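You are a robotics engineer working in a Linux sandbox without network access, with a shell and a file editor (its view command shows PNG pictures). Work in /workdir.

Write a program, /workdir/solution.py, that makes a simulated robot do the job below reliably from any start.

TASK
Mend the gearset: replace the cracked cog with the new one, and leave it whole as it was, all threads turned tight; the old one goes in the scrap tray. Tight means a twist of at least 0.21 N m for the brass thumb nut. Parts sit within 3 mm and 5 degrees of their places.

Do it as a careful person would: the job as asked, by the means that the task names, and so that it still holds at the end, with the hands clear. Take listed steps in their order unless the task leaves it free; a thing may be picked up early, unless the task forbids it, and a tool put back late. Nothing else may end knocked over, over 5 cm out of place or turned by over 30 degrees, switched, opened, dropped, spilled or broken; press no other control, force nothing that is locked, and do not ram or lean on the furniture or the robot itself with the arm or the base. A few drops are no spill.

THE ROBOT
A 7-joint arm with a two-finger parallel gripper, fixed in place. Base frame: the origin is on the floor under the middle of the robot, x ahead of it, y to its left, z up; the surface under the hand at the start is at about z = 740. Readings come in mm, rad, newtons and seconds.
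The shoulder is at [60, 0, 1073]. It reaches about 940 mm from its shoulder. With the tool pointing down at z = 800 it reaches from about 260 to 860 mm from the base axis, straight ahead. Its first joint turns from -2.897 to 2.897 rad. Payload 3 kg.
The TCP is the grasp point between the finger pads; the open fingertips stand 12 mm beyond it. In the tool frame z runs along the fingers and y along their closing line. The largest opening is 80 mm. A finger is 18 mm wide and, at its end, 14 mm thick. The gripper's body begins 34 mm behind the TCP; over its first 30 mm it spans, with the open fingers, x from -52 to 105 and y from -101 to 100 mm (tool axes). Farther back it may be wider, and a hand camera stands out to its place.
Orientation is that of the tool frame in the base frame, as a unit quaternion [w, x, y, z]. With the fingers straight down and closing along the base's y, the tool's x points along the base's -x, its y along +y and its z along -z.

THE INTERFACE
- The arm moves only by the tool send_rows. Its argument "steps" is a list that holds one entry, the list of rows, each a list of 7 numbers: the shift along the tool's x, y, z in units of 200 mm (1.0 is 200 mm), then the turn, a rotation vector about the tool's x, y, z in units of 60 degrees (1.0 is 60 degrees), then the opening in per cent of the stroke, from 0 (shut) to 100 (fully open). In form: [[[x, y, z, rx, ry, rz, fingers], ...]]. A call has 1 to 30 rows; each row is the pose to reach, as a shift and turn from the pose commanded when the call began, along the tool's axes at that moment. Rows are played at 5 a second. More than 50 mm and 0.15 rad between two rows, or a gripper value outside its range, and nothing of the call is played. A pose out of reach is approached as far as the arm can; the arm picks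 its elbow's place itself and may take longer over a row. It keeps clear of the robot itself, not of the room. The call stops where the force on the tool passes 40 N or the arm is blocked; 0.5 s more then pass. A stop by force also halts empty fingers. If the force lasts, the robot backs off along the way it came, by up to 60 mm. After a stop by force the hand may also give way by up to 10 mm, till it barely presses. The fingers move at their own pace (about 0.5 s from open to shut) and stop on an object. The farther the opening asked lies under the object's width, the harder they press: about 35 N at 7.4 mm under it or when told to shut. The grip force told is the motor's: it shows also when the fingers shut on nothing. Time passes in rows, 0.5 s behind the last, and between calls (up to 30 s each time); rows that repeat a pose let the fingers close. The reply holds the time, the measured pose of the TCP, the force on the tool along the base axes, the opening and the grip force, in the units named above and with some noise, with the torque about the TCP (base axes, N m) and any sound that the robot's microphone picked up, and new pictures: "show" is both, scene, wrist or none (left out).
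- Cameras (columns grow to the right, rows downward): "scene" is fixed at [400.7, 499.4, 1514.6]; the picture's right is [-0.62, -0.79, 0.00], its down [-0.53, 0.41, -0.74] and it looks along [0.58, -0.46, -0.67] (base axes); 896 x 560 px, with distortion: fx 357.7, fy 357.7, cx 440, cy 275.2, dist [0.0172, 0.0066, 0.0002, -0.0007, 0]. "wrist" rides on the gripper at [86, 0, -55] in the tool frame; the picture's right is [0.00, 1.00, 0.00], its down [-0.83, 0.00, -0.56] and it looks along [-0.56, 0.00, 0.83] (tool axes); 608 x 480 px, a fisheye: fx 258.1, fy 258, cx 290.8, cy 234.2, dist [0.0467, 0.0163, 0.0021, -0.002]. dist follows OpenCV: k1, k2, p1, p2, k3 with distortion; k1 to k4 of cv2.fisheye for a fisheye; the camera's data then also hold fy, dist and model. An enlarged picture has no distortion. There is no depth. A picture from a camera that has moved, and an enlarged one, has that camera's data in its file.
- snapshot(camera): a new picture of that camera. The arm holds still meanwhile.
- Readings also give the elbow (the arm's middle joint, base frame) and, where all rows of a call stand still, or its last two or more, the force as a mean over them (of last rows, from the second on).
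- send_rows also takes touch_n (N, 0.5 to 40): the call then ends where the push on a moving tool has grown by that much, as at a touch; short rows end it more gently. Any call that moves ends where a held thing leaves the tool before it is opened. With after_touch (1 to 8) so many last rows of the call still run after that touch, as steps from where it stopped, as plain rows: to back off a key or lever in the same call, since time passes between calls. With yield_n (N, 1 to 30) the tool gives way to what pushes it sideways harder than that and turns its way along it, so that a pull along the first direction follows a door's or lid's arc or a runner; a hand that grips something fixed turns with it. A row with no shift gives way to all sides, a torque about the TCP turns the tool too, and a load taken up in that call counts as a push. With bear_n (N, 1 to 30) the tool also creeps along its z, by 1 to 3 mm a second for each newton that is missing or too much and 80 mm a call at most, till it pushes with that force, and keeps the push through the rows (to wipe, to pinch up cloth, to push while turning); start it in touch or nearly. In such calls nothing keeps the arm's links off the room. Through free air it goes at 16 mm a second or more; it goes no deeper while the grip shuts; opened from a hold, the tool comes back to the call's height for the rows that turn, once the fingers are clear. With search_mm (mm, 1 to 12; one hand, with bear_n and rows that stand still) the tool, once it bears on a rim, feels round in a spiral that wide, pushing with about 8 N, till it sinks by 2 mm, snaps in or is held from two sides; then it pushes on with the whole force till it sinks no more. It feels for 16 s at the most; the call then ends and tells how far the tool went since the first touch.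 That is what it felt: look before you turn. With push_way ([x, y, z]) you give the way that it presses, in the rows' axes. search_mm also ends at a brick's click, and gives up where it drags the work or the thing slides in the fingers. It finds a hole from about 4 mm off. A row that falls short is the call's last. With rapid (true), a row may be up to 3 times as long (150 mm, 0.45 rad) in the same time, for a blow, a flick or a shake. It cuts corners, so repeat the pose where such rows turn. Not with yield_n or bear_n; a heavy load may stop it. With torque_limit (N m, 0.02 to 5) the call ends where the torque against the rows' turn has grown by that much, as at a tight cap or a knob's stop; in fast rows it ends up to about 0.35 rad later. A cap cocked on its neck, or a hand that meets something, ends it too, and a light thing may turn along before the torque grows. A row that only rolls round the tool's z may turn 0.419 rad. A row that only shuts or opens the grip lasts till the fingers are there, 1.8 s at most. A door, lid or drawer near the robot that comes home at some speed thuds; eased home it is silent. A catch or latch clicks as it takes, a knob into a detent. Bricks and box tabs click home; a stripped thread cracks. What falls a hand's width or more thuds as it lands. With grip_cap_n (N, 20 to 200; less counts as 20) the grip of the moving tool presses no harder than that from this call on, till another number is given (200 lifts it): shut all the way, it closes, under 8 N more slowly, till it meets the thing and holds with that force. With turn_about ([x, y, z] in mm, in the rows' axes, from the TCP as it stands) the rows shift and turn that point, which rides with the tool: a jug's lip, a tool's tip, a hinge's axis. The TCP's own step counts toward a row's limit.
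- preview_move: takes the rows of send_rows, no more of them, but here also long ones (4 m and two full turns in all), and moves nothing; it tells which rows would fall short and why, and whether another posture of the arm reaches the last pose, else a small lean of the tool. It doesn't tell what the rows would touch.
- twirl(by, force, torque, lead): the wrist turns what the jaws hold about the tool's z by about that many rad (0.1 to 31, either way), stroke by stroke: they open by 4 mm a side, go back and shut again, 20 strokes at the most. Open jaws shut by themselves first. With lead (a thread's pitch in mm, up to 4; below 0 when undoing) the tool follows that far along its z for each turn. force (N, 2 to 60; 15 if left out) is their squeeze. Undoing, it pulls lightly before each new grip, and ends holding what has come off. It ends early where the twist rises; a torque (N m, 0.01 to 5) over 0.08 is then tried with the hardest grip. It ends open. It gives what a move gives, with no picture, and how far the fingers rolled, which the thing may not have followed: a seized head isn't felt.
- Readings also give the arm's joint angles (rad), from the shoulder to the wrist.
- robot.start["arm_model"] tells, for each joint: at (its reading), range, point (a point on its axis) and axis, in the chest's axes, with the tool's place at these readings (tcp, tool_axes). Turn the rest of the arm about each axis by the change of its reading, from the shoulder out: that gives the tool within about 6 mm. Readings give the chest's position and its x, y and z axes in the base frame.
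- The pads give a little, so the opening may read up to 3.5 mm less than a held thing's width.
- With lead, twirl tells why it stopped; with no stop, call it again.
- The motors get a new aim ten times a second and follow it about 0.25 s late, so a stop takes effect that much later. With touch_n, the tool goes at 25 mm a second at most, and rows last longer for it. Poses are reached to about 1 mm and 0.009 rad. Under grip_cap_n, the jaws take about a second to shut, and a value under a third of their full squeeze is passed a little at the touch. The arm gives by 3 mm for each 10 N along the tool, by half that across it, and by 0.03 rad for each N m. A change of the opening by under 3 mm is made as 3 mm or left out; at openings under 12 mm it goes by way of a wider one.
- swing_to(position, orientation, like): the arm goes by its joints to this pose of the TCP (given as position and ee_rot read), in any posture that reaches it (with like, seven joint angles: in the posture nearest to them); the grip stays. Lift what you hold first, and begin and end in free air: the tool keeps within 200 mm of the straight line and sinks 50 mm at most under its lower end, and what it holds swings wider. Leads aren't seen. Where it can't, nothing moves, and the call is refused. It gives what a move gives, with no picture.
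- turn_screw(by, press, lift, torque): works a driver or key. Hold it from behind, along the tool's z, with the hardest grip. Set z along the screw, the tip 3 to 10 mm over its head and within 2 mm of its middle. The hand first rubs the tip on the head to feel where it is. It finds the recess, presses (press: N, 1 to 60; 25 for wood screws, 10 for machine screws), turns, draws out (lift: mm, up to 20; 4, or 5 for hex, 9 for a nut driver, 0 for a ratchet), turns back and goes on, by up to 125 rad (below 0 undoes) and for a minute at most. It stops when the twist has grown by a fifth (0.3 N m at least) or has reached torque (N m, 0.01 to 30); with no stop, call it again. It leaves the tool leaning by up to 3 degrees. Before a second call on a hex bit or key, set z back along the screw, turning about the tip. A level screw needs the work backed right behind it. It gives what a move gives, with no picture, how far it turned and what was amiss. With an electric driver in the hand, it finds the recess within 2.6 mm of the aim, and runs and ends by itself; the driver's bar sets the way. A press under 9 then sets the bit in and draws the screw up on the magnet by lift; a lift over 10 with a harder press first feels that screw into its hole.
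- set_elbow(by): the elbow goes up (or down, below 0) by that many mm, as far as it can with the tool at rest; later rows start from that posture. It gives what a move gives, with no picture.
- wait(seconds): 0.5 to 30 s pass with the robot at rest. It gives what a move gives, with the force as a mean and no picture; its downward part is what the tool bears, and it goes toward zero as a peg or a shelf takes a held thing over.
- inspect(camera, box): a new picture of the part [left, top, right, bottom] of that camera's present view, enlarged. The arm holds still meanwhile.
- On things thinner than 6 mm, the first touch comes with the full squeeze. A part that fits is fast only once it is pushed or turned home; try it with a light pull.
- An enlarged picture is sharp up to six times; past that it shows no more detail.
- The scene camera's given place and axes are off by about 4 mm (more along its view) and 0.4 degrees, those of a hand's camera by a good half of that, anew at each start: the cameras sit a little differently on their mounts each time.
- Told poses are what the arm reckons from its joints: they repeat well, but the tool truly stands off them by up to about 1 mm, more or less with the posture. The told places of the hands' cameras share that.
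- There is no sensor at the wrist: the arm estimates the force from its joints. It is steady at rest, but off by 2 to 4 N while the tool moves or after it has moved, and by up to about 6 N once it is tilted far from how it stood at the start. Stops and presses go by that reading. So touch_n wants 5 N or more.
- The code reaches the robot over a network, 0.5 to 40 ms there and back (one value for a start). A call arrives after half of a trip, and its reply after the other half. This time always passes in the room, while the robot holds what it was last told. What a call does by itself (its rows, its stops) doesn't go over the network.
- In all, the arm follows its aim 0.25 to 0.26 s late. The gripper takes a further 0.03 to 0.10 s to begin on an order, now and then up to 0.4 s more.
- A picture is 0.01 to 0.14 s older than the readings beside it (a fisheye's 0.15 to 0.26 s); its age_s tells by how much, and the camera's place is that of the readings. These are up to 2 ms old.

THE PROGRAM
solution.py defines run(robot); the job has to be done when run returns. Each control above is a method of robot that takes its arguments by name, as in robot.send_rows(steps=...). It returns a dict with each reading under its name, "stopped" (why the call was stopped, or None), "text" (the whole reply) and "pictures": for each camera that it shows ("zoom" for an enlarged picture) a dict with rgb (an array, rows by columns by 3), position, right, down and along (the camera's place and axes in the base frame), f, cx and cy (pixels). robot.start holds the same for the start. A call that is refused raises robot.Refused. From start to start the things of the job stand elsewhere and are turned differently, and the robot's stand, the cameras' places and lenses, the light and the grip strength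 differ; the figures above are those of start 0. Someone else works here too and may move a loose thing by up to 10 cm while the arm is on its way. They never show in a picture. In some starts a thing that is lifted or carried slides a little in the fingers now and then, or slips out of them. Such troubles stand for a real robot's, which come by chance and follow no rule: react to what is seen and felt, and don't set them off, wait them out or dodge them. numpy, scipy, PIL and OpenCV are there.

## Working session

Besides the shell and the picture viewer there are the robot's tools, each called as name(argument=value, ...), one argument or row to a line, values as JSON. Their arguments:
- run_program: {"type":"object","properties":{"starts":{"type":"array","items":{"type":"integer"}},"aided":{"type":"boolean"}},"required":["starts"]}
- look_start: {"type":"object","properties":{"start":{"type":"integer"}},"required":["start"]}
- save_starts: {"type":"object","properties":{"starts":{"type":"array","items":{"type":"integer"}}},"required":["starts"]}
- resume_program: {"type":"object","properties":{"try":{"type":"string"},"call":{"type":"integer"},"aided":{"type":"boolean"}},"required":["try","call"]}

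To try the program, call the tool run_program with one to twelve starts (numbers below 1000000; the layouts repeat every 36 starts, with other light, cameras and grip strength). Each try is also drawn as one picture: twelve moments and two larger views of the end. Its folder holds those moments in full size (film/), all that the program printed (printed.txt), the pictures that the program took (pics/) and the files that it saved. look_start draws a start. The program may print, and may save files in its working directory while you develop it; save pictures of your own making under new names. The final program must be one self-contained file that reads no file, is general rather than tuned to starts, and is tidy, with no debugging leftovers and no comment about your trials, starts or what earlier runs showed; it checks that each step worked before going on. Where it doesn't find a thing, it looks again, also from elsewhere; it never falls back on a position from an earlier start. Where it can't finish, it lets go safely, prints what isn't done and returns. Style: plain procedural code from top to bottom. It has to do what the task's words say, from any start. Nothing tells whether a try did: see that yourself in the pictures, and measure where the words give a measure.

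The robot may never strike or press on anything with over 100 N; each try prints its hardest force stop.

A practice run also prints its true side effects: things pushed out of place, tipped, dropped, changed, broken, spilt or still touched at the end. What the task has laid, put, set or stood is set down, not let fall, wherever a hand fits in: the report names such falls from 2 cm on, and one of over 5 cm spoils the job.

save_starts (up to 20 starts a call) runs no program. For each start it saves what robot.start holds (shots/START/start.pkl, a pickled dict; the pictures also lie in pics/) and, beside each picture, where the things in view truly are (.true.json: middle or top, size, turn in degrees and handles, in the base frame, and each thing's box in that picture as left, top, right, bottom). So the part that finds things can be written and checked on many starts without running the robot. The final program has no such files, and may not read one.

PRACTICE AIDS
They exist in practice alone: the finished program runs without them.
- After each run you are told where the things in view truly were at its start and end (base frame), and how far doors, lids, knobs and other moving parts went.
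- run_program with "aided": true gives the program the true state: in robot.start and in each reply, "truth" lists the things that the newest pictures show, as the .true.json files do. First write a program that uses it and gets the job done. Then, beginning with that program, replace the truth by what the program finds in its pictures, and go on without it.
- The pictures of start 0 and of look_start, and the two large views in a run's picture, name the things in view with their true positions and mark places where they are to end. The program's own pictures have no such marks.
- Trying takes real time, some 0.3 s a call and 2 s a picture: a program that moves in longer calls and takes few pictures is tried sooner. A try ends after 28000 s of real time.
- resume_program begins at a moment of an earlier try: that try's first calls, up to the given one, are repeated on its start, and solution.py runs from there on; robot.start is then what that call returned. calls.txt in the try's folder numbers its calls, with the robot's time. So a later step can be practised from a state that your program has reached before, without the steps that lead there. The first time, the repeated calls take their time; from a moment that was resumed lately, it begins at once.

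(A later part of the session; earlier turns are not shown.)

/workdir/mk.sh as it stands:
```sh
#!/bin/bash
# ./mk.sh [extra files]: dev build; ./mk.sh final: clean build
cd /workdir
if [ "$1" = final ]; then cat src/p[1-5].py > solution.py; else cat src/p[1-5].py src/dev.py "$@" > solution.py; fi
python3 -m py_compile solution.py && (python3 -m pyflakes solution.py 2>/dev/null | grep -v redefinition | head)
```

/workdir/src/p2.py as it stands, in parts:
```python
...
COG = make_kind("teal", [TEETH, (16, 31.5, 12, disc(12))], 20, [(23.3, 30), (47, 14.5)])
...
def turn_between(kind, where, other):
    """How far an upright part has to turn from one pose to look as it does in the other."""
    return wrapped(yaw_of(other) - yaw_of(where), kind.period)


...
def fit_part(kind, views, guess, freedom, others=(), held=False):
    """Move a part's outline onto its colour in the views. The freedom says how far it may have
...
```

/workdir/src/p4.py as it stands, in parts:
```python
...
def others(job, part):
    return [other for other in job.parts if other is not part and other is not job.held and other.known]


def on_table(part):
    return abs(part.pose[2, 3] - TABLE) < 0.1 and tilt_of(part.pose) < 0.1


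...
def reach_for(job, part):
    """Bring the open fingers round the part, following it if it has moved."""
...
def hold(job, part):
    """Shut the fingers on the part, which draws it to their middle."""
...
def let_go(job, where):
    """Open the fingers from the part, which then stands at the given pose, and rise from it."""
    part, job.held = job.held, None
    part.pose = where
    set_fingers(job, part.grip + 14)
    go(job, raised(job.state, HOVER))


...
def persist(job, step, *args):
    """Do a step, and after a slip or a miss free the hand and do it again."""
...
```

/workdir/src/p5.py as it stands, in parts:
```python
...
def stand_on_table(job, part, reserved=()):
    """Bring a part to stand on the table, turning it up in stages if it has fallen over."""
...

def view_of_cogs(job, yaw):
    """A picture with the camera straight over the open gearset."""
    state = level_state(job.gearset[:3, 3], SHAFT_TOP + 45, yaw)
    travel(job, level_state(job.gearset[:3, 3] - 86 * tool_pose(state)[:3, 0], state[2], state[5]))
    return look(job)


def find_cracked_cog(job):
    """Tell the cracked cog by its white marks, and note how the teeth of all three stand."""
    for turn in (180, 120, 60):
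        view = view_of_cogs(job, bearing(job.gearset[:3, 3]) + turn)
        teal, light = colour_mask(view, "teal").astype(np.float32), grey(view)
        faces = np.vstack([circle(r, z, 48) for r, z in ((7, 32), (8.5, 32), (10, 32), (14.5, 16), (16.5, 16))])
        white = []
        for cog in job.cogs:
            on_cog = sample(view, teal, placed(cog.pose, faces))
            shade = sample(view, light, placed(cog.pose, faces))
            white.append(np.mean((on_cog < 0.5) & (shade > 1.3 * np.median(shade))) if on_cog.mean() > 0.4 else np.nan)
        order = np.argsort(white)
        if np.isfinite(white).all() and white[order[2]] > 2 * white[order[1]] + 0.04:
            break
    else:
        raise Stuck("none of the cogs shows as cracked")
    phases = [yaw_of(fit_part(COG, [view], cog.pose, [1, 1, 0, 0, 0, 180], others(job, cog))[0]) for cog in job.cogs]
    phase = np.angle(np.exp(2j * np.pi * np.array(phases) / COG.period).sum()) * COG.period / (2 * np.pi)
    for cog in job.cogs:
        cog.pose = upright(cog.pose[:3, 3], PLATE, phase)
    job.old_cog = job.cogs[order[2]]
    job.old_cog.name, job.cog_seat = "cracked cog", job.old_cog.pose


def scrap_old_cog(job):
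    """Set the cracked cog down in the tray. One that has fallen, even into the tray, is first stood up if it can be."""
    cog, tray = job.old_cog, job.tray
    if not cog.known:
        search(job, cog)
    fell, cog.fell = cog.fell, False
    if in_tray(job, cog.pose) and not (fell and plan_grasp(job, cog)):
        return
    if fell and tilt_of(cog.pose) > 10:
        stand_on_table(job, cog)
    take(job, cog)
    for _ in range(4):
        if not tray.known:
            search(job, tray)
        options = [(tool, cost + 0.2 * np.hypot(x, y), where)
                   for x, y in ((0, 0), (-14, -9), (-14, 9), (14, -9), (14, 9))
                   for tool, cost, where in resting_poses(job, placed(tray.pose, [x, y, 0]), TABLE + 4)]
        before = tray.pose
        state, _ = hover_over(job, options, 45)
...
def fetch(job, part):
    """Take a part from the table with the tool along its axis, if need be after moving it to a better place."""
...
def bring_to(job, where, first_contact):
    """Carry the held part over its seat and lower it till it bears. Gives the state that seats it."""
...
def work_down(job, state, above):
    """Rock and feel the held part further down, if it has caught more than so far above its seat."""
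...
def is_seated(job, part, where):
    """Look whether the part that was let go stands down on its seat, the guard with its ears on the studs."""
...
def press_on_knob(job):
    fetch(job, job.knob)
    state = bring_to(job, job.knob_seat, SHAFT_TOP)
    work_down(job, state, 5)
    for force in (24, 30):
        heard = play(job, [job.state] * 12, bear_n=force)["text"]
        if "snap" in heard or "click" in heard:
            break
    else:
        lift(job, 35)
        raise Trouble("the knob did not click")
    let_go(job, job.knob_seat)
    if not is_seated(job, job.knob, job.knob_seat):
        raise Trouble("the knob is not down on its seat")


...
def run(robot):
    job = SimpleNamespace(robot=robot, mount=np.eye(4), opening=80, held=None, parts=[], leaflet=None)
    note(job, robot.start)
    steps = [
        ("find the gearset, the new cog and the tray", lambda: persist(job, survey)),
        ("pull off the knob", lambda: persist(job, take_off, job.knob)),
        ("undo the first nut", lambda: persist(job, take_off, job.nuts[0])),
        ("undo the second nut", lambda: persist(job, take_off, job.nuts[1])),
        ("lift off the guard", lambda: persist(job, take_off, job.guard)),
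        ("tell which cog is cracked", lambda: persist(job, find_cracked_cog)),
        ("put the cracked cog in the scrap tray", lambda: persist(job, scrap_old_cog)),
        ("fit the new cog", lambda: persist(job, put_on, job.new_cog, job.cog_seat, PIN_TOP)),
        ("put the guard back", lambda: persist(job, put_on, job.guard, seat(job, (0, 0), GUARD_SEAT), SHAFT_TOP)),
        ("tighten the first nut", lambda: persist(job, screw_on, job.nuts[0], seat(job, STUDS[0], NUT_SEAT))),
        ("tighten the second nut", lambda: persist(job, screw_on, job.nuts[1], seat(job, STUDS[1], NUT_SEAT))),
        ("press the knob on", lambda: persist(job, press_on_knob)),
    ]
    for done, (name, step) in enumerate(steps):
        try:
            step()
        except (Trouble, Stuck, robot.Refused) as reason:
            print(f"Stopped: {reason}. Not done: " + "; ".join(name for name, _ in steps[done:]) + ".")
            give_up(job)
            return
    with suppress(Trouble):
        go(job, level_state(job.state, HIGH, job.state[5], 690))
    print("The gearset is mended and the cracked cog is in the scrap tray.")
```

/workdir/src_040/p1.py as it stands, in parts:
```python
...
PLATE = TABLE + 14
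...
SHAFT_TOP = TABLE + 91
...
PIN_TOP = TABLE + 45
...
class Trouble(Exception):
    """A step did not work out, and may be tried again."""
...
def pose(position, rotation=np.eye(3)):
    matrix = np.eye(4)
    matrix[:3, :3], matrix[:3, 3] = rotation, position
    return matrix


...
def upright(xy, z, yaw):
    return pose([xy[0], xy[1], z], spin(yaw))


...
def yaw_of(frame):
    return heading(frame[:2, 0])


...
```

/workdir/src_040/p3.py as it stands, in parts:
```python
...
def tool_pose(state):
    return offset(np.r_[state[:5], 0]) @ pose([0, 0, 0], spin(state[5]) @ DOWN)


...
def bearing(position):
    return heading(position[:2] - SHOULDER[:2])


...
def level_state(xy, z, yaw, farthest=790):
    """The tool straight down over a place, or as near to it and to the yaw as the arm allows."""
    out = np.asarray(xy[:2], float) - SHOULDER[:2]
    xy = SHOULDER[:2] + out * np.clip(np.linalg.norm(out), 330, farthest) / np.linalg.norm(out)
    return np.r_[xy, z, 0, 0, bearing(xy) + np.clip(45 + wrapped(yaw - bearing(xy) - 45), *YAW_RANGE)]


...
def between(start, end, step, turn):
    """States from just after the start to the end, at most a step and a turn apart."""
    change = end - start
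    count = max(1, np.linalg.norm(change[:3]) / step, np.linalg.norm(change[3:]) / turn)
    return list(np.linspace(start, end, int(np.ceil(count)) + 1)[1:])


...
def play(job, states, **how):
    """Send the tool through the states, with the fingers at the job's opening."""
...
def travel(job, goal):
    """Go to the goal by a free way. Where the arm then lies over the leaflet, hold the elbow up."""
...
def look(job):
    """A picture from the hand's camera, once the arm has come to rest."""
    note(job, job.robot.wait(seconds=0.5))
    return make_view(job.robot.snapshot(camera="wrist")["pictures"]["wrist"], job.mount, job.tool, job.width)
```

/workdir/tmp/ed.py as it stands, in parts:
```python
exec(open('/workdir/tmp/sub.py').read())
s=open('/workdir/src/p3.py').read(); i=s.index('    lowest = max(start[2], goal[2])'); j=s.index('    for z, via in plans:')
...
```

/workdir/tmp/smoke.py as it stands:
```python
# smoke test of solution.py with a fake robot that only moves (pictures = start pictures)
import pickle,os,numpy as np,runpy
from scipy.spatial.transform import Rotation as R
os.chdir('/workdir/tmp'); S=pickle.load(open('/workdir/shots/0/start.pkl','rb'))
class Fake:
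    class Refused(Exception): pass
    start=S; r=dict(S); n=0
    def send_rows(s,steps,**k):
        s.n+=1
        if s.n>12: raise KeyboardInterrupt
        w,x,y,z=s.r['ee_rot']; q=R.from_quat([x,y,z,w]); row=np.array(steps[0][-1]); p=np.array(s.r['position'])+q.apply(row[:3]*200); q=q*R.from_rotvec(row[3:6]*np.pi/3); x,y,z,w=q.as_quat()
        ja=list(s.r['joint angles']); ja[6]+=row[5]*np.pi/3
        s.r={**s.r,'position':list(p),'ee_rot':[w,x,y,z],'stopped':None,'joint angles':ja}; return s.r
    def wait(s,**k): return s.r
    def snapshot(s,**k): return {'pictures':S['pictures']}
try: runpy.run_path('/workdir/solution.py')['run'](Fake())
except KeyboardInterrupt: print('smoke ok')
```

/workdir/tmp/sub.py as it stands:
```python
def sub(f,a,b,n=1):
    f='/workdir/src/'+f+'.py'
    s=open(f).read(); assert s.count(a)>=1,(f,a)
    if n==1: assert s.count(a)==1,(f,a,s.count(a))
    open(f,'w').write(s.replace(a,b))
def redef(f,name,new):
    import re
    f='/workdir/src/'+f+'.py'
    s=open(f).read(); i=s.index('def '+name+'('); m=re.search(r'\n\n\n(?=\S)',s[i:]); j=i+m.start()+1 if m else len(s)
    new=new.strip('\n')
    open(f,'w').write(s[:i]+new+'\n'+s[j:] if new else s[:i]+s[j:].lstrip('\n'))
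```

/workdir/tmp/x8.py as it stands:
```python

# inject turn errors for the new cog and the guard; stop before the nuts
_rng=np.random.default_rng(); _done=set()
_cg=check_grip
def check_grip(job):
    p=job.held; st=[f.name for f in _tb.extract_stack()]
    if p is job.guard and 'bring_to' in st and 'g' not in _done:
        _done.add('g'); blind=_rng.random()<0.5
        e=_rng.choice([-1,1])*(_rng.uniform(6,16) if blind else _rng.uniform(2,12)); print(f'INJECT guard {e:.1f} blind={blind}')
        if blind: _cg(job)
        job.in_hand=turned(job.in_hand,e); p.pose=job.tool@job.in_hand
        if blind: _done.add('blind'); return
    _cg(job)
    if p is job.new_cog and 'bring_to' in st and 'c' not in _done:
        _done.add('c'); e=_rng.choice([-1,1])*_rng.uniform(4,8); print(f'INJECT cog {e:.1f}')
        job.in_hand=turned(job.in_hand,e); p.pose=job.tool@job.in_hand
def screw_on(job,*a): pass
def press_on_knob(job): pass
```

run_program(
  starts=[370,361,346,340,352,343,224,309],
  aided=true,
)

```text
start 370: the program ran to its end; ended at 929 s after 354 calls; force stops 0; side effects: none; picture: runs/042_start370/film.png
truly, at the start (base frame, mm): ring gear middle [453.0, 658.0, 762.0], turned -45.0 degrees; sun gear middle [453.0, 658.0, 792.0], turned -45.0 degrees; cog middle [346.0, 569.0, 756.0], turned 46.0 degrees; cog middle [495.0, 646.0, 770.0], turned -15.0 degrees; cog middle [441.0, 700.0, 770.0], turned 105.0 degrees; clear guard middle [453.0, 658.0, 801.0], turned -45.0 degrees; brass thumb nut middle [379.0, 731.0, 803.0], turned -45.0 degrees; brass thumb nut middle [526.0, 584.0, 803.0], turned -45.0 degrees; red hand knob middle [453.0, 658.0, 823.0], turned -45.0 degrees; cracked cog middle [421.0, 626.0,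 770.0], turned -135.0 degrees; scrap tray top [601.0, 438.0, 744.0], turned -37.0 degrees; scrap tray middle [601.0, 438.0, 755.0], turned -37.0 degrees
truly, at the end (base frame, mm): ring gear middle [452.0, 658.0, 762.0], turned -52.0 degrees; sun gear middle [453.0, 657.0, 792.0], turned -26.0 degrees; cog middle [422.0, 627.0, 770.0], turned 26.0 degrees; cog middle [495.0, 646.0, 770.0], turned -35.0 degrees; cog middle [441.0, 700.0, 770.0], turned 87.0 degrees; clear guard middle [453.0, 658.0, 801.0], turned -45.0 degrees; brass thumb nut middle [226.0, 714.0, 748.0], turned 3.0 degrees; brass thumb nut middle [550.0, 301.0, 748.0], turned 2.0 degrees; red hand knob middle [232.0, 619.0, 748.0], turned 14.0 degrees; cracked cog middle [601.0, 438.0, 760.0], turned -165.0 degrees; scrap tray top [601.0, 438.0, 744.0], turned -37.0 degrees; leaflet middle [632.0, 784.0, 873.0], turned -43.0 degrees; scrap tray middle [601.0, 438.0, 755.0], turned -37.0 degrees
INJECT cog -6.5
Again: the new cog does not go down to its seat.
Again: the new cog does not go down to its seat.
Again: the new cog does not go down to its seat.
Again: the new cog does not go down to its seat.
INJECT guard -13.2 blind=True
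Again: the guard is not down on its seat.
The gearset is mended and the cracked cog is in the scrap tray.
calls 354 sim 928.9

start 361: the program ran to its end; ended at 783 s after 248 calls; force stops 0; side effects: none; picture: runs/042_start361/film.png
truly, at the start (base frame, mm): ring gear middle [685.0, 145.0, 762.0], turned -90.0 degrees; sun gear middle [685.0, 145.0, 792.0], turned -90.0 degrees; cog middle [776.0, 357.0, 756.0], turned 156.0 degrees; cog middle [707.0, 107.0, 770.0], turned -60.0 degrees; cog middle [707.0, 183.0, 770.0], turned 60.0 degrees; clear guard middle [685.0, 145.0, 801.0], turned -90.0 degrees; brass thumb nut middle [685.0, 249.0, 803.0], turned -90.0 degrees; brass thumb nut middle [685.0, 41.0, 803.0], turned -90.0 degrees; red hand knob middle [685.0, 145.0, 823.0], turned -90.0 degrees; cracked cog middle [641.0, 145.0, 770.0], turned -180.0 degrees; scrap tray top [703.0, -59.0, 744.0], turned -96.0 degrees
truly, at the end (base frame, mm): ring gear middle [685.0, 144.0, 762.0], turned -89.0 degrees; sun gear middle [685.0, 145.0, 792.0], turned -94.0 degrees; cog middle [641.0, 145.0, 770.0], turned 142.0 degrees; cog middle [707.0, 107.0, 770.0], turned -58.0 degrees; cog middle [707.0, 183.0, 770.0], turned 62.0 degrees; clear guard middle [685.0, 146.0, 801.0], turned -90.0 degrees; brass thumb nut middle [581.0, 354.0, 748.0], turned 20.0 degrees; brass thumb nut middle [557.0, -55.0, 748.0], turned 159.0 degrees; red hand knob middle [679.0, 348.0, 748.0], turned -44.0 degrees; cracked cog middle [704.0, -59.0, 760.0], turned 135.0 degrees; scrap tray top [703.0, -59.0, 744.0], turned -96.0 degrees; leaflet middle [930.0, 124.0, 873.0], turned -89.0 degrees; scrap tray middle [703.0, -59.0, 755.0],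 turned -96.0 degrees
Again: the knob left the fingers.
INJECT cog -4.9
INJECT guard -11.1 blind=True
Again: the guard is not down on its seat.
The gearset is mended and the cracked cog is in the scrap tray.
calls 248 sim 782.9

start 346: the program ran to its end; ended at 652 s after 197 calls; force stops 0; side effects: none; picture: runs/042_start346/film.png
truly, at the start (base frame, mm): ring gear middle [635.0, 245.0, 762.0], turned -90.0 degrees; sun gear middle [635.0, 245.0, 792.0], turned -90.0 degrees; cog middle [591.0, 516.0, 756.0], turned -166.0 degrees; cog middle [657.0, 207.0, 770.0], turned -60.0 degrees; cog middle [657.0, 283.0, 770.0], turned 60.0 degrees; clear guard middle [635.0, 245.0, 801.0], turned -90.0 degrees; brass thumb nut middle [635.0, 349.0, 803.0], turned -90.0 degrees; brass thumb nut middle [635.0, 141.0, 803.0], turned -90.0 degrees; red hand knob middle [635.0, 245.0, 823.0], turned -90.0 degrees; cracked cog middle [591.0, 245.0, 770.0], turned -180.0 degrees; scrap tray top [610.0, -41.0, 744.0], turned -75.0 degrees; scrap tray middle [610.0, -41.0, 755.0], turned -75.0 degrees
truly, at the end (base frame, mm): ring gear middle [634.0, 246.0, 762.0], turned -90.0 degrees; sun gear middle [635.0, 245.0, 792.0], turned -86.0 degrees; cog middle [591.0, 245.0, 770.0], turned -162.0 degrees; cog middle [657.0, 207.0, 770.0], turned -62.0 degrees; cog middle [657.0, 283.0, 770.0], turned 60.0 degrees; clear guard middle [636.0, 244.0, 801.0], turned -90.0 degrees; brass thumb nut middle [484.0, 525.0, 748.0], turned 37.0 degrees; brass thumb nut middle [475.0, 68.0, 748.0], turned -56.0 degrees; red hand knob middle [467.0, 429.0, 748.0], turned -50.0 degrees; cracked cog middle [610.0, -42.0, 760.0], turned 141.0 degrees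; scrap tray top [610.0, -41.0, 744.0], turned -75.0 degrees; leaflet middle [864.0, 221.0, 873.0], turned -85.0 degrees; scrap tray middle [610.0, -41.0, 755.0], turned -75.0 degrees
INJECT cog 4.4
INJECT guard 15.5 blind=True
Again: the guard is not down on its seat.
The gearset is mended and the cracked cog is in the scrap tray.
calls 197 sim 652.4

start 340: the program ran to its end; ended at 693 s after 195 calls; force stops 0; side effects: none; picture: runs/042_start340/film.png
truly, at the start (base frame, mm): ring gear middle [295.0, 665.0, 762.0], turned -180.0 degrees; sun gear middle [295.0, 665.0, 792.0], turned -180.0 degrees; cog middle [561.0, 549.0, 756.0], turned 18.0 degrees; cog middle [257.0, 643.0, 770.0], turned -150.0 degrees; cog middle [333.0, 643.0, 770.0], turned -30.0 degrees; clear guard middle [295.0, 665.0, 801.0], turned -180.0 degrees; brass thumb nut middle [399.0, 665.0, 803.0], turned -180.0 degrees; brass thumb nut middle [191.0, 665.0, 803.0], turned -180.0 degrees; red hand knob middle [295.0, 665.0, 823.0], turned -180.0 degrees; cracked cog middle [295.0, 709.0, 770.0], turned 90.0 degrees; scrap tray top [65.0, 637.0, 744.0], turned -148.0 degrees; scrap tray middle [65.0, 637.0, 755.0], turned -148.0 degrees
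truly, at the end (base frame, mm): ring gear middle [294.0, 666.0, 762.0], turned 178.0 degrees; sun gear middle [295.0, 665.0, 792.0], turned -174.0 degrees; cog middle [294.0, 709.0, 770.0], turned 47.0 degrees; cog middle [257.0, 644.0, 770.0], turned -158.0 degrees; cog middle [333.0, 643.0, 770.0], turned -36.0 degrees; clear guard middle [296.0, 665.0, 801.0], turned -180.0 degrees; brass thumb nut middle [79.0, 785.0, 748.0], turned -75.0 degrees; brass thumb nut middle [-33.0, 745.0, 748.0], turned -85.0 degrees; red hand knob middle [-105.0, 680.0, 748.0], turned -136.0 degrees; cracked cog middle [65.0, 638.0, 760.0], turned 58.0 degrees; scrap tray top [65.0, 638.0, 744.0], turned -148.0 degrees; leaflet middle [286.0, 436.0, 873.0], turned -179.0 degrees; scrap tray middle [65.0, 638.0, 755.0], turned -148.0 degrees
INJECT cog 7.1
INJECT guard 3.7 blind=False
The gearset is mended and the cracked cog is in the scrap tray.
calls 195 sim 693.3

start 352: the program ran to its end; ended at 650 s after 176 calls; force stops 0; side effects: none; picture: runs/042_start352/film.png
truly, at the start (base frame, mm): ring gear middle [382.0, 658.0, 762.0], turned -45.0 degrees; sun gear middle [382.0, 658.0, 792.0], turned -45.0 degrees; cog middle [212.0, 792.0, 756.0], turned 171.0 degrees; cog middle [424.0, 646.0, 770.0], turned -15.0 degrees; cog middle [370.0, 700.0, 770.0], turned 105.0 degrees; clear guard middle [382.0, 658.0, 801.0], turned -45.0 degrees; brass thumb nut middle [308.0, 731.0, 803.0], turned -45.0 degrees; brass thumb nut middle [455.0, 584.0, 803.0], turned -45.0 degrees; red hand knob middle [382.0, 658.0, 823.0], turned -45.0 degrees; cracked cog middle [351.0, 627.0, 770.0], turned -135.0 degrees; scrap tray top [715.0, 513.0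, 744.0], turned -39.0 degrees
truly, at the end (base frame, mm): ring gear middle [381.0, 657.0, 762.0], turned -45.0 degrees; sun gear middle [382.0, 658.0, 792.0], turned -45.0 degrees; cog middle [351.0, 627.0, 770.0], turned 123.0 degrees; cog middle [424.0, 646.0, 770.0], turned -15.0 degrees; cog middle [370.0, 700.0, 770.0], turned 105.0 degrees; clear guard middle [382.0, 658.0, 801.0], turned -45.0 degrees; brass thumb nut middle [145.0, 703.0, 748.0], turned 59.0 degrees; brass thumb nut middle [444.0, 426.0, 748.0], turned 45.0 degrees; red hand knob middle [529.0, 477.0, 748.0], turned -50.0 degrees; cracked cog middle [719.0, 496.0, 760.0], turned -140.0 degrees; scrap tray top [714.0, 513.0, 744.0], turned -39.0 degrees; leaflet middle [543.0, 808.0, 873.0], turned -50.0 degrees
INJECT cog -4.6
INJECT guard 5.5 blind=False
The gearset is mended and the cracked cog is in the scrap tray.
calls 176 sim 650.1

start 343: the program ran to its end; ended at 685 s after 214 calls; force stops 0; side effects: none; picture: runs/042_start343/film.png
truly, at the start (base frame, mm): ring gear middle [488.0, 622.0, 762.0], turned -45.0 degrees; sun gear middle [488.0, 622.0, 792.0], turned -45.0 degrees; cog middle [401.0, 386.0, 756.0], turned 126.0 degrees; cog middle [530.0, 611.0, 770.0], turned -15.0 degrees; cog middle [477.0, 665.0, 770.0], turned 105.0 degrees; clear guard middle [488.0, 622.0, 801.0], turned -45.0 degrees; brass thumb nut middle [414.0, 696.0, 803.0], turned -45.0 degrees; brass thumb nut middle [561.0, 549.0, 803.0], turned -45.0 degrees; red hand knob middle [488.0, 622.0, 823.0], turned -45.0 degrees; cracked cog middle [457.0, 591.0, 770.0], turned -135.0 degrees; scrap tray top [771.0, 384.0, 744.0], turned -78.0 degrees
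truly, at the end (base frame, mm): ring gear middle [488.0, 621.0, 762.0], turned -46.0 degrees; sun gear middle [488.0, 623.0, 792.0], turned -47.0 degrees; cog middle [457.0, 591.0, 770.0], turned 126.0 degrees; cog middle [530.0, 610.0, 770.0], turned -17.0 degrees; cog middle [477.0, 665.0, 770.0], turned 105.0 degrees; clear guard middle [488.0, 623.0, 801.0], turned -45.0 degrees; brass thumb nut middle [255.0, 683.0, 748.0], turned 58.0 degrees; brass thumb nut middle [511.0, 374.0, 748.0], turned 0.0 degrees; red hand knob middle [596.0, 413.0, 748.0], turned -23.0 degrees; cracked cog middle [765.0, 371.0, 760.0], turned -167.0 degrees; scrap tray top [771.0, 384.0, 744.0], turned -78.0 degrees; leaflet middle [649.0, 801.0, 873.0], turned -44.0 degrees
INJECT cog 7.3
INJECT guard 7.6 blind=True
Again: the guard is not down on its seat.
The gearset is mended and the cracked cog is in the scrap tray.
calls 214 sim 684.8

start 224: the program ran to its end; ended at 705 s after 228 calls; force stops 1, the hardest at 40 N; side effects: none; picture: runs/042_start224/film.png
truly, at the start (base frame, mm): ring gear middle [608.0, 332.0, 762.0], turned 135.0 degrees; sun gear middle [608.0, 332.0, 792.0], turned 135.0 degrees; cog middle [831.0, 193.0, 756.0], turned -45.0 degrees; cog middle [566.0, 344.0, 770.0], turned 165.0 degrees; cog middle [619.0, 290.0, 770.0], turned -75.0 degrees; clear guard middle [608.0, 332.0, 801.0], turned 135.0 degrees; brass thumb nut middle [682.0, 259.0, 803.0], turned 135.0 degrees; brass thumb nut middle [535.0, 406.0, 803.0], turned 135.0 degrees; red hand knob middle [608.0, 332.0, 823.0], turned 135.0 degrees; cracked cog middle [639.0, 363.0, 770.0], turned 45.0 degrees; scrap tray top [287.0, 429.0, 744.0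], turned 98.0 degrees; scrap tray middle [287.0, 429.0, 755.0], turned 98.0 degrees; leaflet middle [455.0, 134.0, 873.0], turned 137.0 degrees
truly, at the end (base frame, mm): ring gear middle [608.0, 333.0, 762.0], turned 135.0 degrees; sun gear middle [608.0, 332.0, 792.0], turned 134.0 degrees; cog middle [639.0, 363.0, 770.0], turned -175.0 degrees; cog middle [566.0, 344.0, 770.0], turned 166.0 degrees; cog middle [619.0, 290.0, 770.0], turned -74.0 degrees; clear guard middle [608.0, 333.0, 801.0], turned 135.0 degrees; brass thumb nut middle [766.0, 37.0, 748.0], turned 86.0 degrees; brass thumb nut middle [263.0, 599.0, 748.0], turned -86.0 degrees; red hand knob middle [738.0, 134.0, 748.0], turned 176.0 degrees; cracked cog middle [284.0, 429.0, 760.0], turned 123.0 degrees; scrap tray top [287.0, 429.0, 744.0], turned 98.0 degrees; leaflet middle [455.0, 134.0, 873.0], turned 137.0 degrees
Again: the new cog left the fingers.
INJECT cog -6.0
Again: the guard left the fingers.
INJECT guard -9.3 blind=False
The gearset is mended and the cracked cog is in the scrap tray.
calls 228 sim 704.9

start 309: the program ran to its end; ended at 703 s after 210 calls; force stops 0; side effects: none; picture: runs/042_start309/film.png
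truly, at the start (base frame, mm): ring gear middle [735.0, 195.0, 762.0], turned -90.0 degrees; sun gear middle [735.0, 195.0, 792.0], turned -90.0 degrees; cog middle [591.0, 371.0, 756.0], turned -41.0 degrees; cog middle [757.0, 157.0, 770.0], turned -60.0 degrees; cog middle [757.0, 233.0, 770.0], turned 60.0 degrees; clear guard middle [735.0, 195.0, 801.0], turned -90.0 degrees; brass thumb nut middle [735.0, 299.0, 803.0], turned -90.0 degrees; brass thumb nut middle [735.0, 91.0, 803.0], turned -90.0 degrees; red hand knob middle [735.0, 195.0, 823.0], turned -90.0 degrees; cracked cog middle [691.0, 195.0, 770.0], turned 180.0 degrees; scrap tray top [879.0, -108.0, 744.0], turned -64.0 degrees
truly, at the end (base frame, mm): ring gear middle [734.0, 194.0, 762.0], turned -90.0 degrees; sun gear middle [735.0, 195.0, 792.0], turned -91.0 degrees; cog middle [691.0, 195.0, 770.0], turned -41.0 degrees; cog middle [757.0, 157.0, 770.0], turned -62.0 degrees; cog middle [757.0, 233.0, 770.0], turned 61.0 degrees; clear guard middle [735.0, 195.0, 801.0], turned -90.0 degrees; brass thumb nut middle [687.0, 420.0, 748.0], turned -150.0 degrees; brass thumb nut middle [616.0, -13.0, 748.0], turned -18.0 degrees; red hand knob middle [711.0, -37.0, 748.0], turned -63.0 degrees; cracked cog middle [863.0, -99.0, 760.0], turned 161.0 degrees; scrap tray top [879.0, -108.0, 744.0], turned -64.0 degrees; leaflet middle [963.0, 231.0, 873.0], turned -85.0 degrees
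INJECT cog -7.8
INJECT guard -11.5 blind=True
Again: the guard is not down on its seat.
The gearset is mended and the cracked cog is in the scrap tray.
calls 210 sim 703.2
```

```bash
cd /workdir && n=$(grep -n -E "passe|40 N|force on the tool (was|rose|pass)|blocked" runs/042_start224/log.txt | head -3); echo "$n" | cut -c1-260; k=$(echo "$n" | head -1 | cut -d: -f1); sed -n "$((k-8)),$((k+4))p" runs/042_start224/log.txt | cut -c1-215
```

```text
52:#53 t219 unscrew>twirl twirl {'force': 30, 'lead': -1.25, 'by': -31} [682.1 258.2 816.1   0.1  -0.1 112.8] F [0.  0.2 0.3] Mz0.04 w28.9 g18 q[0.1,0.8,0.4] dev[19.0, 49.0] arm114/132 the force on the tool passed its limit at 40 N (the readings are from after
    fit KNOB x1 [738.  133.3 740. ] tilt0/0 yaw175.9 a=0.97 0.5s err[-0.  -0.7  0. ] dyaw-0.1 tilt0
#46 t74 reach_for>travel 8  [681.6 257.9 859.1  -0.1   0.2 -10. ] F [-0.5 -1.2  0.5] Mz0.10 w44.5 q[0.5,0.6,-0.2] dev[7.0, 20.0] arm160/155 
#47 t75 unscrew>reach_for 2  [681.8 257.7 840.1  -0.1   0.2 -10. ] F [-1.7 -0.1  0.5] Mz0.15 w44.5 q[0.5,0.7,-0.2] dev[8.0, 20.0] arm150/145 
#48 t78 reach_for>lower 13 {'touch_n': 7} [681.3 258.2 809.4   0.2  -0.5 -10. ] F [-0.3  0.6  0.4] Mz0.05 w44.5 q[0.5,0.7,-0.1] dev[8.0, 21.0] arm132/128 
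#49 t145 unscrew>twirl twirl {'force': 30, 'lead': -1.25, 'by': -31} [681.7 257.8 813.6  -0.    0.3 240.3] F [-1.2 -0.1  0.4] Mz0.15 w45.2 q[-0.2,0.9,0.7] dev[38.0, 104.0] arm86/131  fingers rolled: -16.93
#50 t149 twirl>open_round_nut 20  [681.5 258.3 812.5   0.1   0.1 112.4] F [-1.2 -0.9 -0.2] Mz0.08 w45.2 q[0.1,0.8,0.3] dev[19.0, 48.0] arm112/131 
#51 t214 unscrew>twirl twirl {'force': 30, 'lead': -1.25, 'by': -31} [682.1 258.2 816.    0.4  -0.6 242.7] F [-0.8  1.5 -0.2] Mz0.13 w44.2 q[-0.2,0.9,0.7] dev[39.0, 108.0] arm84/131  fingers rolled: -14.835
#52 t218 twirl>open_round_nut 20  [680.8 257.7 815.9   0.2   0.  112.8] F [-1.7  0.2  0.4] Mz0.06 w44.2 q[0.1,0.8,0.4] dev[20.0, 50.0] arm113/132 
#53 t219 unscrew>twirl twirl {'force': 30, 'lead': -1.25, 'by': -31} [682.1 258.2 816.1   0.1  -0.1 112.8] F [0.  0.2 0.3] Mz0.04 w28.9 g18 q[0.1,0.8,0.4] dev[19.0, 49.0] arm114/132 the force on the tool passed its 
#54 t220 open_round_nut>set_fingers 1  [682.1 258.1 816.    0.1  -0.1 112.8] F [-0.4  0.1  0.3] Mz0.05 w43.2 q[0.1,0.8,0.4] dev[20.0, 50.0] arm113/132 
#55 t221 twirl>open_round_nut 2  [681.7 258.3 816.1   0.1  -0.1 112.3] F [-1.5  0.2 -0.2] Mz0.09 w43.2 q[0.1,0.8,0.4] dev[20.0, 50.0] arm113/132 
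#56 t222 hold>set_fingers 1  [682.1 258.3 816.    0.1  -0.1 112.3] F [1.2 0.2 0.5] Mz0.09 w28.6 g44 q[0.1,0.8,0.4] dev[20.0, 50.0] arm114/132 
#57 t225 stand_on_table>unscrew 12  [682.1 258.3 816.3   0.2  -0.2 202.4] F [ 5.9  3.4 -1.2] Mz0.05 w28.6 g44 q[-0.1,0.8,0.6] dev[34.0, 90.0] arm95/132 
```

```bash
cd /workdir && sed -n "57,64p" runs/042_start224/log.txt | cut -c1-120,165-260; sed -n 52p runs/042_start224/log.txt | cut -c170-; grep -l -E "passed its limit" runs/0[23]*/log.txt | wc -l;  grep -h -E "passed its limit" runs/0[23]*/log.txt | awk '{print $3,$4}' | sort | uniq -c
```

```text
#58 t226 stand_on_table>unscrew 5 {'touch_n': 12} [682.  258.3 816.4   0.   -0.2 202.4] F [-0.2  0.6  0.1] Mz0.07 w28.6 2 stopped in row 3: the force on the tool changed by as much as was asked; the commanded pos
#59 t227 open_round_nut>set_fingers 1  [681.9 258.3 816.4   0.   -0.2 202.4] F [-0.9  0.8  0. ] Mz0.05 w43.5 q[-0.1,0.8,
#60 t230 unscrew>open_round_nut 14  [680.7 257.6 816.8   0.3   0.2 112.8] F [-1.  -0.2  0.6] Mz-0.02 w43.5 q[0.1,0.8,0.4
#61 t252 unscrew>twirl twirl {'force': 30, 'lead': -1.25, 'by': -31} [681.6 257.8 823.1  -0.4  -0.1 242.9] F [-0.2  0.  9.0, 106.0] arm91/136 it has come off its thread and is still held fingers rolled: -5.411
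#62 t253 hold>set_fingers 1  [681.6 257.8 822.9  -0.4  -0.1 242.9] F [-0.2  0.  -0.6] Mz0.03 w28.6 g43 q[-0.2,0.9,0.7] d
#63 t254 stand_on_table>unscrew 5 {'touch_n': 12} [681.6 258.3 838.   -0.4  -0.1 242.9] F [-0.4 -0.5 -1.1] Mz0.00 w28.6 143 
#64 t258 hover_over>travel 17  [765.4  36.5 789.4   0.   -0.  153.1] F [-0.3  0.  -0.6] Mz-0.06 w28.6 g43 q[-0.3,0.9,0.4
#65 t259 hover_over>travel set_elbow {'by': 200} [765.6  36.9 789.5   0.   -0.  153. ] F [-1.6  0.3 -0.5] Mz0.02 w28.6 g
] arm114/132 the force on the tool passed its limit at 40 N (the readings are from after the stop); the fingers rolled: 0.0
2
      1 hold>set_fingers 1
      3 reach_for>shove 2
      3 the arm
```

```bash
cd /workdir && cat > tmp/e.py <<'EOF'
exec(open('/workdir/tmp/sub.py').read())
redef('p5','view_of_cogs','''
def view_of_cogs(job, yaw):
    """A picture with the camera straight over the open gearset."""
    state = level_state(job.gearset[:3, 3], SHAFT_TOP + 45, yaw)
    travel(job, level_state(job.gearset[:3, 3] - 86 * tool_pose(state)[:3, 0], state[2], state[5]))
    return look(job)


def teeth_turn(job, view, cogs):
    """The turn at which the teeth of cogs in mesh stand, mostly by those that show well."""
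    fits = [fit_part(COG, [view], cog.pose, [1, 1, 0, 0, 0, 180], others(job, cog)) for cog in cogs]
    mean = sum(agreement ** 8 * np.exp(2j * np.pi * yaw_of(where) / COG.period) for where, agreement in fits)
    return np.angle(mean) * COG.period / (2 * np.pi)
''')
sub('p5','''        view = view_of_cogs(job, bearing(job.gearset[:3, 3]) + turn)
''','''        job.view_yaw = bearing(job.gearset[:3, 3]) + turn
        view = view_of_cogs(job, job.view_yaw)
''')
sub('p5','''    phases = [yaw_of(fit_part(COG, [view], cog.pose, [1, 1, 0, 0, 0, 180], others(job, cog))[0]) for cog in job.cogs]
    phase = np.angle(np.exp(2j * np.pi * np.array(phases) / COG.period).sum()) * COG.period / (2 * np.pi)
    for cog in job.cogs:
        cog.pose = upright(cog.pose[:3, 3], PLATE, phase)
    job.old_cog = job.cogs[order[2]]
''','''    teeth = teeth_turn(job, view, job.cogs)
    for cog in job.cogs:
        cog.pose = upright(cog.pose[:3, 3], PLATE, teeth)
    job.old_cog = job.cogs.pop(order[2])
''')
redef('p5','put_on','''
def leave_seated(job, where):
    part = job.held
    let_go(job, where)
    if not is_seated(job, part, where):
        raise Trouble(f"the {part.name} is not down on its seat")


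def put_on(job, part, where, first_contact):
    """Fit the cog or the guard."""
    fetch(job, part)
    work_down(job, bring_to(job, where, first_contact), 2.5)
    leave_seated(job, where)


def fit_new_cog(job):
    """Mesh the new cog with the gears as they now stand, then turn it to where the old one's teeth stood."""
    cog = job.new_cog
    if not on_table(cog) or not cog.known:
        stand_on_table(job, cog)
    teeth = teeth_turn(job, view_of_cogs(job, job.view_yaw), job.cogs)
    put_on(job, cog, upright(job.cog_seat[:3, 3], PLATE, teeth), PIN_TOP)
    for _ in range(2):
        askew = turn_between(COG, cog.pose, job.cog_seat)
        if abs(askew) < 3:
            return
        reach_for(job, cog)
        hold(job, cog)
        play(job, between(job.state, job.state + [0, 0, 0, 0, 0, askew], 1, 2))
        leave_seated(job, job.cog_seat)
''')
sub('p5','''    if not on_table(cog) or not cog.known:
        stand_on_table(job, cog)
''','''    stand_on_table(job, cog)
''')
sub('p5','lambda: persist(job, put_on, job.new_cog, job.cog_seat, PIN_TOP)','lambda: persist(job, fit_new_cog)')
sub('p5','''    let_go(job, job.knob_seat)
    if not is_seated(job, job.knob, job.knob_seat):
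        raise Trouble("the knob is not down on its seat")
''','''    leave_seated(job, job.knob_seat)
''')
EOF
python3 tmp/e.py; grep -n "job.cogs" src/*.py; sed -n '/^def find_cracked_cog/,/^def scrap_old/p' src/p5.py
```

```text
src/p5.py:42:    job.cogs = [add_part(job, "cog", COG, seat(job, pin, PLATE)) for pin in PINS]
src/p5.py:159:        for cog in job.cogs:
src/p5.py:168:    teeth = teeth_turn(job, view, job.cogs)
src/p5.py:169:    for cog in job.cogs:
src/p5.py:171:    job.old_cog = job.cogs.pop(order[2])
src/p5.py:282:    teeth = teeth_turn(job, view_of_cogs(job, job.view_yaw), job.cogs)
def find_cracked_cog(job):
    """Tell the cracked cog by its white marks, and note how the teeth of all three stand."""
    for turn in (180, 120, 60):
        job.view_yaw = bearing(job.gearset[:3, 3]) + turn
        view = view_of_cogs(job, job.view_yaw)
        teal, light = colour_mask(view, "teal").astype(np.float32), grey(view)
        faces = np.vstack([circle(r, z, 48) for r, z in ((7, 32), (8.5, 32), (10, 32), (14.5, 16), (16.5, 16))])
        white = []
        for cog in job.cogs:
            on_cog = sample(view, teal, placed(cog.pose, faces))
            shade = sample(view, light, placed(cog.pose, faces))
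            white.append(np.mean((on_cog < 0.5) & (shade > 1.3 * np.median(shade))) if on_cog.mean() > 0.4 else np.nan)
        order = np.argsort(white)
        if np.isfinite(white).all() and white[order[2]] > 2 * white[order[1]] + 0.04:
            break
    else:
        raise Stuck("none of the cogs shows as cracked")
    teeth = teeth_turn(job, view, job.cogs)
    for cog in job.cogs:
        cog.pose = upright(cog.pose[:3, 3], PLATE, teeth)
    job.old_cog = job.cogs.pop(order[2])
    job.old_cog.name, job.cog_seat = "cracked cog", job.old_cog.pose


def scrap_old_cog(job):
```

```bash
cd /workdir && ./mk.sh tmp/x8.py && python3 tmp/smoke.py; awk 'length>120' src/p[1-5].py
```

```text
smoke ok
```

run_program(
  starts=[370,361,340,343,224,309],
  aided=true,
)

```text
start 370: the program ran to its end; ended at 597 s after 171 calls; force stops 0; side effects: none; picture: runs/043_start370/film.png
truly, at the start (base frame, mm): ring gear middle [453.0, 658.0, 762.0], turned -45.0 degrees; sun gear middle [453.0, 658.0, 792.0], turned -45.0 degrees; cog middle [346.0, 569.0, 756.0], turned 46.0 degrees; cog middle [495.0, 646.0, 770.0], turned -15.0 degrees; cog middle [441.0, 700.0, 770.0], turned 105.0 degrees; clear guard middle [453.0, 658.0, 801.0], turned -45.0 degrees; brass thumb nut middle [379.0, 731.0, 803.0], turned -45.0 degrees; brass thumb nut middle [526.0, 584.0, 803.0], turned -45.0 degrees; red hand knob middle [453.0, 658.0, 823.0], turned -45.0 degrees; cracked cog middle [421.0, 626.0, 770.0], turned -135.0 degrees; scrap tray top [601.0, 438.0, 744.0], turned -37.0 degrees; scrap tray middle [601.0, 438.0, 755.0], turned -37.0 degrees
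truly, at the end (base frame, mm): ring gear middle [452.0, 658.0, 762.0], turned -45.0 degrees; sun gear middle [453.0, 658.0, 792.0], turned -42.0 degrees; cog middle [422.0, 626.0, 770.0], turned 23.0 degrees; cog middle [495.0, 647.0, 770.0], turned -16.0 degrees; cog middle [441.0, 700.0, 770.0], turned 106.0 degrees; clear guard middle [453.0, 657.0, 801.0], turned -45.0 degrees; brass thumb nut middle [227.0, 714.0, 748.0], turned -5.0 degrees; brass thumb nut middle [549.0, 301.0, 748.0], turned 3.0 degrees; red hand knob middle [232.0, 618.0, 748.0], turned 15.0 degrees; cracked cog middle [601.0, 439.0, 760.0], turned -167.0 degrees; scrap tray top [601.0, 438.0, 744.0], turned -37.0 degrees; leaflet middle [632.0, 784.0, 873.0], turned -43.0 degrees; scrap tray middle [601.0, 438.0, 755.0], turned -37.0 degrees
INJECT cog -7.7
INJECT guard -3.8 blind=False
The gearset is mended and the cracked cog is in the scrap tray.
calls 171 sim 597.0

start 361: the program ran to its end; ended at 701 s after 189 calls; force stops 0; side effects: none; picture: runs/043_start361/film.png
truly, at the start (base frame, mm): ring gear middle [685.0, 145.0, 762.0], turned -90.0 degrees; sun gear middle [685.0, 145.0, 792.0], turned -90.0 degrees; cog middle [776.0, 357.0, 756.0], turned 156.0 degrees; cog middle [707.0, 107.0, 770.0], turned -60.0 degrees; cog middle [707.0, 183.0, 770.0], turned 60.0 degrees; clear guard middle [685.0, 145.0, 801.0], turned -90.0 degrees; brass thumb nut middle [685.0, 249.0, 803.0], turned -90.0 degrees; brass thumb nut middle [685.0, 41.0, 803.0], turned -90.0 degrees; red hand knob middle [685.0, 145.0, 823.0], turned -90.0 degrees; cracked cog middle [641.0, 145.0, 770.0], turned -180.0 degrees; scrap tray top [703.0, -59.0, 744.0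], turned -96.0 degrees
truly, at the end (base frame, mm): ring gear middle [685.0, 144.0, 762.0], turned -90.0 degrees; sun gear middle [685.0, 145.0, 792.0], turned -91.0 degrees; cog middle [641.0, 145.0, 770.0], turned 124.0 degrees; cog middle [707.0, 107.0, 770.0], turned -60.0 degrees; cog middle [707.0, 183.0, 770.0], turned 60.0 degrees; clear guard middle [686.0, 145.0, 801.0], turned -90.0 degrees; brass thumb nut middle [541.0, 337.0, 748.0], turned 21.0 degrees; brass thumb nut middle [557.0, -55.0, 748.0], turned 22.0 degrees; red hand knob middle [637.0, 369.0, 748.0], turned -28.0 degrees; cracked cog middle [704.0, -59.0, 760.0], turned 135.0 degrees; scrap tray top [703.0, -59.0, 744.0], turned -96.0 degrees; leaflet middle [930.0, 124.0, 873.0], turned -89.0 degrees; scrap tray middle [703.0, -59.0, 755.0], turned -96.0 degrees
INJECT cog -7.7
INJECT guard 8.7 blind=False
The gearset is mended and the cracked cog is in the scrap tray.
calls 189 sim 700.9

start 340: the program ran to its end; ended at 741 s after 245 calls; force stops 0; side effects: none; picture: runs/043_start340/film.png
truly, at the start (base frame, mm): ring gear middle [295.0, 665.0, 762.0], turned -180.0 degrees; sun gear middle [295.0, 665.0, 792.0], turned -180.0 degrees; cog middle [561.0, 549.0, 756.0], turned 18.0 degrees; cog middle [257.0, 643.0, 770.0], turned -150.0 degrees; cog middle [333.0, 643.0, 770.0], turned -30.0 degrees; clear guard middle [295.0, 665.0, 801.0], turned -180.0 degrees; brass thumb nut middle [399.0, 665.0, 803.0], turned -180.0 degrees; brass thumb nut middle [191.0, 665.0, 803.0], turned -180.0 degrees; red hand knob middle [295.0, 665.0, 823.0], turned -180.0 degrees; cracked cog middle [295.0, 709.0, 770.0], turned 90.0 degrees; scrap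 tray top [65.0, 637.0, 744.0], turned -148.0 degrees; scrap tray middle [65.0, 637.0, 755.0], turned -148.0 degrees
truly, at the end (base frame, mm): ring gear middle [295.0, 666.0, 762.0], turned 178.0 degrees; sun gear middle [295.0, 665.0, 792.0], turned -176.0 degrees; cog middle [295.0, 709.0, 770.0], turned 47.0 degrees; cog middle [257.0, 644.0, 770.0], turned -157.0 degrees; cog middle [333.0, 643.0, 770.0], turned -33.0 degrees; clear guard middle [296.0, 665.0, 801.0], turned -179.0 degrees; brass thumb nut middle [95.0, 778.0, 748.0], turned -108.0 degrees; brass thumb nut middle [-33.0, 746.0, 748.0], turned -85.0 degrees; red hand knob middle [-105.0, 672.0, 748.0], turned -135.0 degrees; cracked cog middle [65.0, 638.0, 760.0], turned 59.0 degrees; scrap tray top [65.0, 637.0, 744.0], turned -148.0 degrees; leaflet middle [286.0, 436.0, 873.0], turned -179.0 degrees; scrap tray middle [65.0, 637.0, 755.0], turned -148.0 degrees
INJECT cog 4.6
INJECT guard -13.9 blind=True
Again: the guard is not down on its seat.
The gearset is mended and the cracked cog is in the scrap tray.
calls 245 sim 741.5

start 343: the program ran to its end; ended at 785 s after 226 calls; force stops 0; side effects: none; picture: runs/043_start343/film.png
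truly, at the start (base frame, mm): ring gear middle [488.0, 622.0, 762.0], turned -45.0 degrees; sun gear middle [488.0, 622.0, 792.0], turned -45.0 degrees; cog middle [401.0, 386.0, 756.0], turned 126.0 degrees; cog middle [530.0, 611.0, 770.0], turned -15.0 degrees; cog middle [477.0, 665.0, 770.0], turned 105.0 degrees; clear guard middle [488.0, 622.0, 801.0], turned -45.0 degrees; brass thumb nut middle [414.0, 696.0, 803.0], turned -45.0 degrees; brass thumb nut middle [561.0, 549.0, 803.0], turned -45.0 degrees; red hand knob middle [488.0, 622.0, 823.0], turned -45.0 degrees; cracked cog middle [457.0, 591.0, 770.0], turned -135.0 degrees; scrap tray top [771.0, 384.0, 744.0], turned -78.0 degrees
truly, at the end (base frame, mm): ring gear middle [488.0, 621.0, 762.0], turned -47.0 degrees; sun gear middle [488.0, 623.0, 792.0], turned -40.0 degrees; cog middle [456.0, 591.0, 770.0], turned 102.0 degrees; cog middle [530.0, 611.0, 770.0], turned -23.0 degrees; cog middle [476.0, 665.0, 770.0], turned 100.0 degrees; clear guard middle [488.0, 623.0, 801.0], turned -45.0 degrees; brass thumb nut middle [255.0, 684.0, 748.0], turned 80.0 degrees; brass thumb nut middle [511.0, 374.0, 748.0], turned -128.0 degrees; red hand knob middle [595.0, 414.0, 748.0], turned -22.0 degrees; cracked cog middle [766.0, 369.0, 760.0], turned -168.0 degrees; scrap tray top [771.0, 384.0, 744.0], turned -78.0 degrees; leaflet middle [649.0, 801.0, 873.0], turned -44.0 degrees
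INJECT cog 6.0
INJECT guard -14.9 blind=True
Again: the guard is not down on its seat.
The gearset is mended and the cracked cog is in the scrap tray.
calls 226 sim 785.4

start 224: the program ran to its end; ended at 637 s after 180 calls; force stops 0; side effects: none; picture: runs/043_start224/film.png
truly, at the start (base frame, mm): ring gear middle [608.0, 332.0, 762.0], turned 135.0 degrees; sun gear middle [608.0, 332.0, 792.0], turned 135.0 degrees; cog middle [831.0, 193.0, 756.0], turned -45.0 degrees; cog middle [566.0, 344.0, 770.0], turned 165.0 degrees; cog middle [619.0, 290.0, 770.0], turned -75.0 degrees; clear guard middle [608.0, 332.0, 801.0], turned 135.0 degrees; brass thumb nut middle [682.0, 259.0, 803.0], turned 135.0 degrees; brass thumb nut middle [535.0, 406.0, 803.0], turned 135.0 degrees; red hand knob middle [608.0, 332.0, 823.0], turned 135.0 degrees; cracked cog middle [639.0, 363.0, 770.0], turned 45.0 degrees; scrap tray top [287.0, 429.0, 744.0], turned 98.0 degrees; scrap tray middle [287.0, 429.0, 755.0], turned 98.0 degrees; leaflet middle [455.0, 134.0, 873.0], turned 137.0 degrees
truly, at the end (base frame, mm): ring gear middle [608.0, 333.0, 762.0], turned 133.0 degrees; sun gear middle [608.0, 332.0, 792.0], turned 140.0 degrees; cog middle [639.0, 363.0, 770.0], turned -118.0 degrees; cog middle [566.0, 344.0, 770.0], turned 157.0 degrees; cog middle [620.0, 290.0, 770.0], turned -82.0 degrees; clear guard middle [609.0, 332.0, 801.0], turned 135.0 degrees; brass thumb nut middle [766.0, 27.0, 748.0], turned -104.0 degrees; brass thumb nut middle [263.0, 598.0, 748.0], turned -62.0 degrees; red hand knob middle [732.0, 129.0, 748.0], turned 87.0 degrees; cracked cog middle [285.0, 428.0, 760.0], turned 122.0 degrees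; scrap tray top [287.0, 429.0, 744.0], turned 98.0 degrees; leaflet middle [455.0, 134.0, 873.0], turned 137.0 degrees
INJECT cog 7.5
INJECT guard 2.3 blind=False
The gearset is mended and the cracked cog is in the scrap tray.
calls 180 sim 636.7

start 309: the program ran to its end; ended at 668 s after 207 calls; force stops 0; side effects: none; picture: runs/043_start309/film.png
truly, at the start (base frame, mm): ring gear middle [735.0, 195.0, 762.0], turned -90.0 degrees; sun gear middle [735.0, 195.0, 792.0], turned -90.0 degrees; cog middle [591.0, 371.0, 756.0], turned -41.0 degrees; cog middle [757.0, 157.0, 770.0], turned -60.0 degrees; cog middle [757.0, 233.0, 770.0], turned 60.0 degrees; clear guard middle [735.0, 195.0, 801.0], turned -90.0 degrees; brass thumb nut middle [735.0, 299.0, 803.0], turned -90.0 degrees; brass thumb nut middle [735.0, 91.0, 803.0], turned -90.0 degrees; red hand knob middle [735.0, 195.0, 823.0], turned -90.0 degrees; cracked cog middle [691.0, 195.0, 770.0], turned 180.0 degrees; scrap tray top [879.0, -108.0, 744.0], turned -64.0 degrees
truly, at the end (base frame, mm): ring gear middle [734.0, 195.0, 762.0], turned -90.0 degrees; sun gear middle [735.0, 195.0, 792.0], turned -91.0 degrees; cog middle [691.0, 195.0, 770.0], turned -57.0 degrees; cog middle [757.0, 157.0, 770.0], turned -61.0 degrees; cog middle [757.0, 233.0, 770.0], turned 60.0 degrees; clear guard middle [735.0, 195.0, 801.0], turned -90.0 degrees; brass thumb nut middle [703.0, 412.0, 748.0], turned -4.0 degrees; brass thumb nut middle [622.0, -20.0, 748.0], turned -18.0 degrees; red hand knob middle [719.0, -38.0, 748.0], turned -63.0 degrees; cracked cog middle [864.0, -99.0, 760.0], turned 164.0 degrees; scrap tray top [879.0, -108.0, 744.0],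 turned -64.0 degrees; leaflet middle [963.0, 231.0, 873.0], turned -85.0 degrees
INJECT cog 7.8
INJECT guard -14.4 blind=True
Again: the guard is not down on its seat.
The gearset is mended and the cracked cog is in the scrap tray.
calls 207 sim 668.4
```

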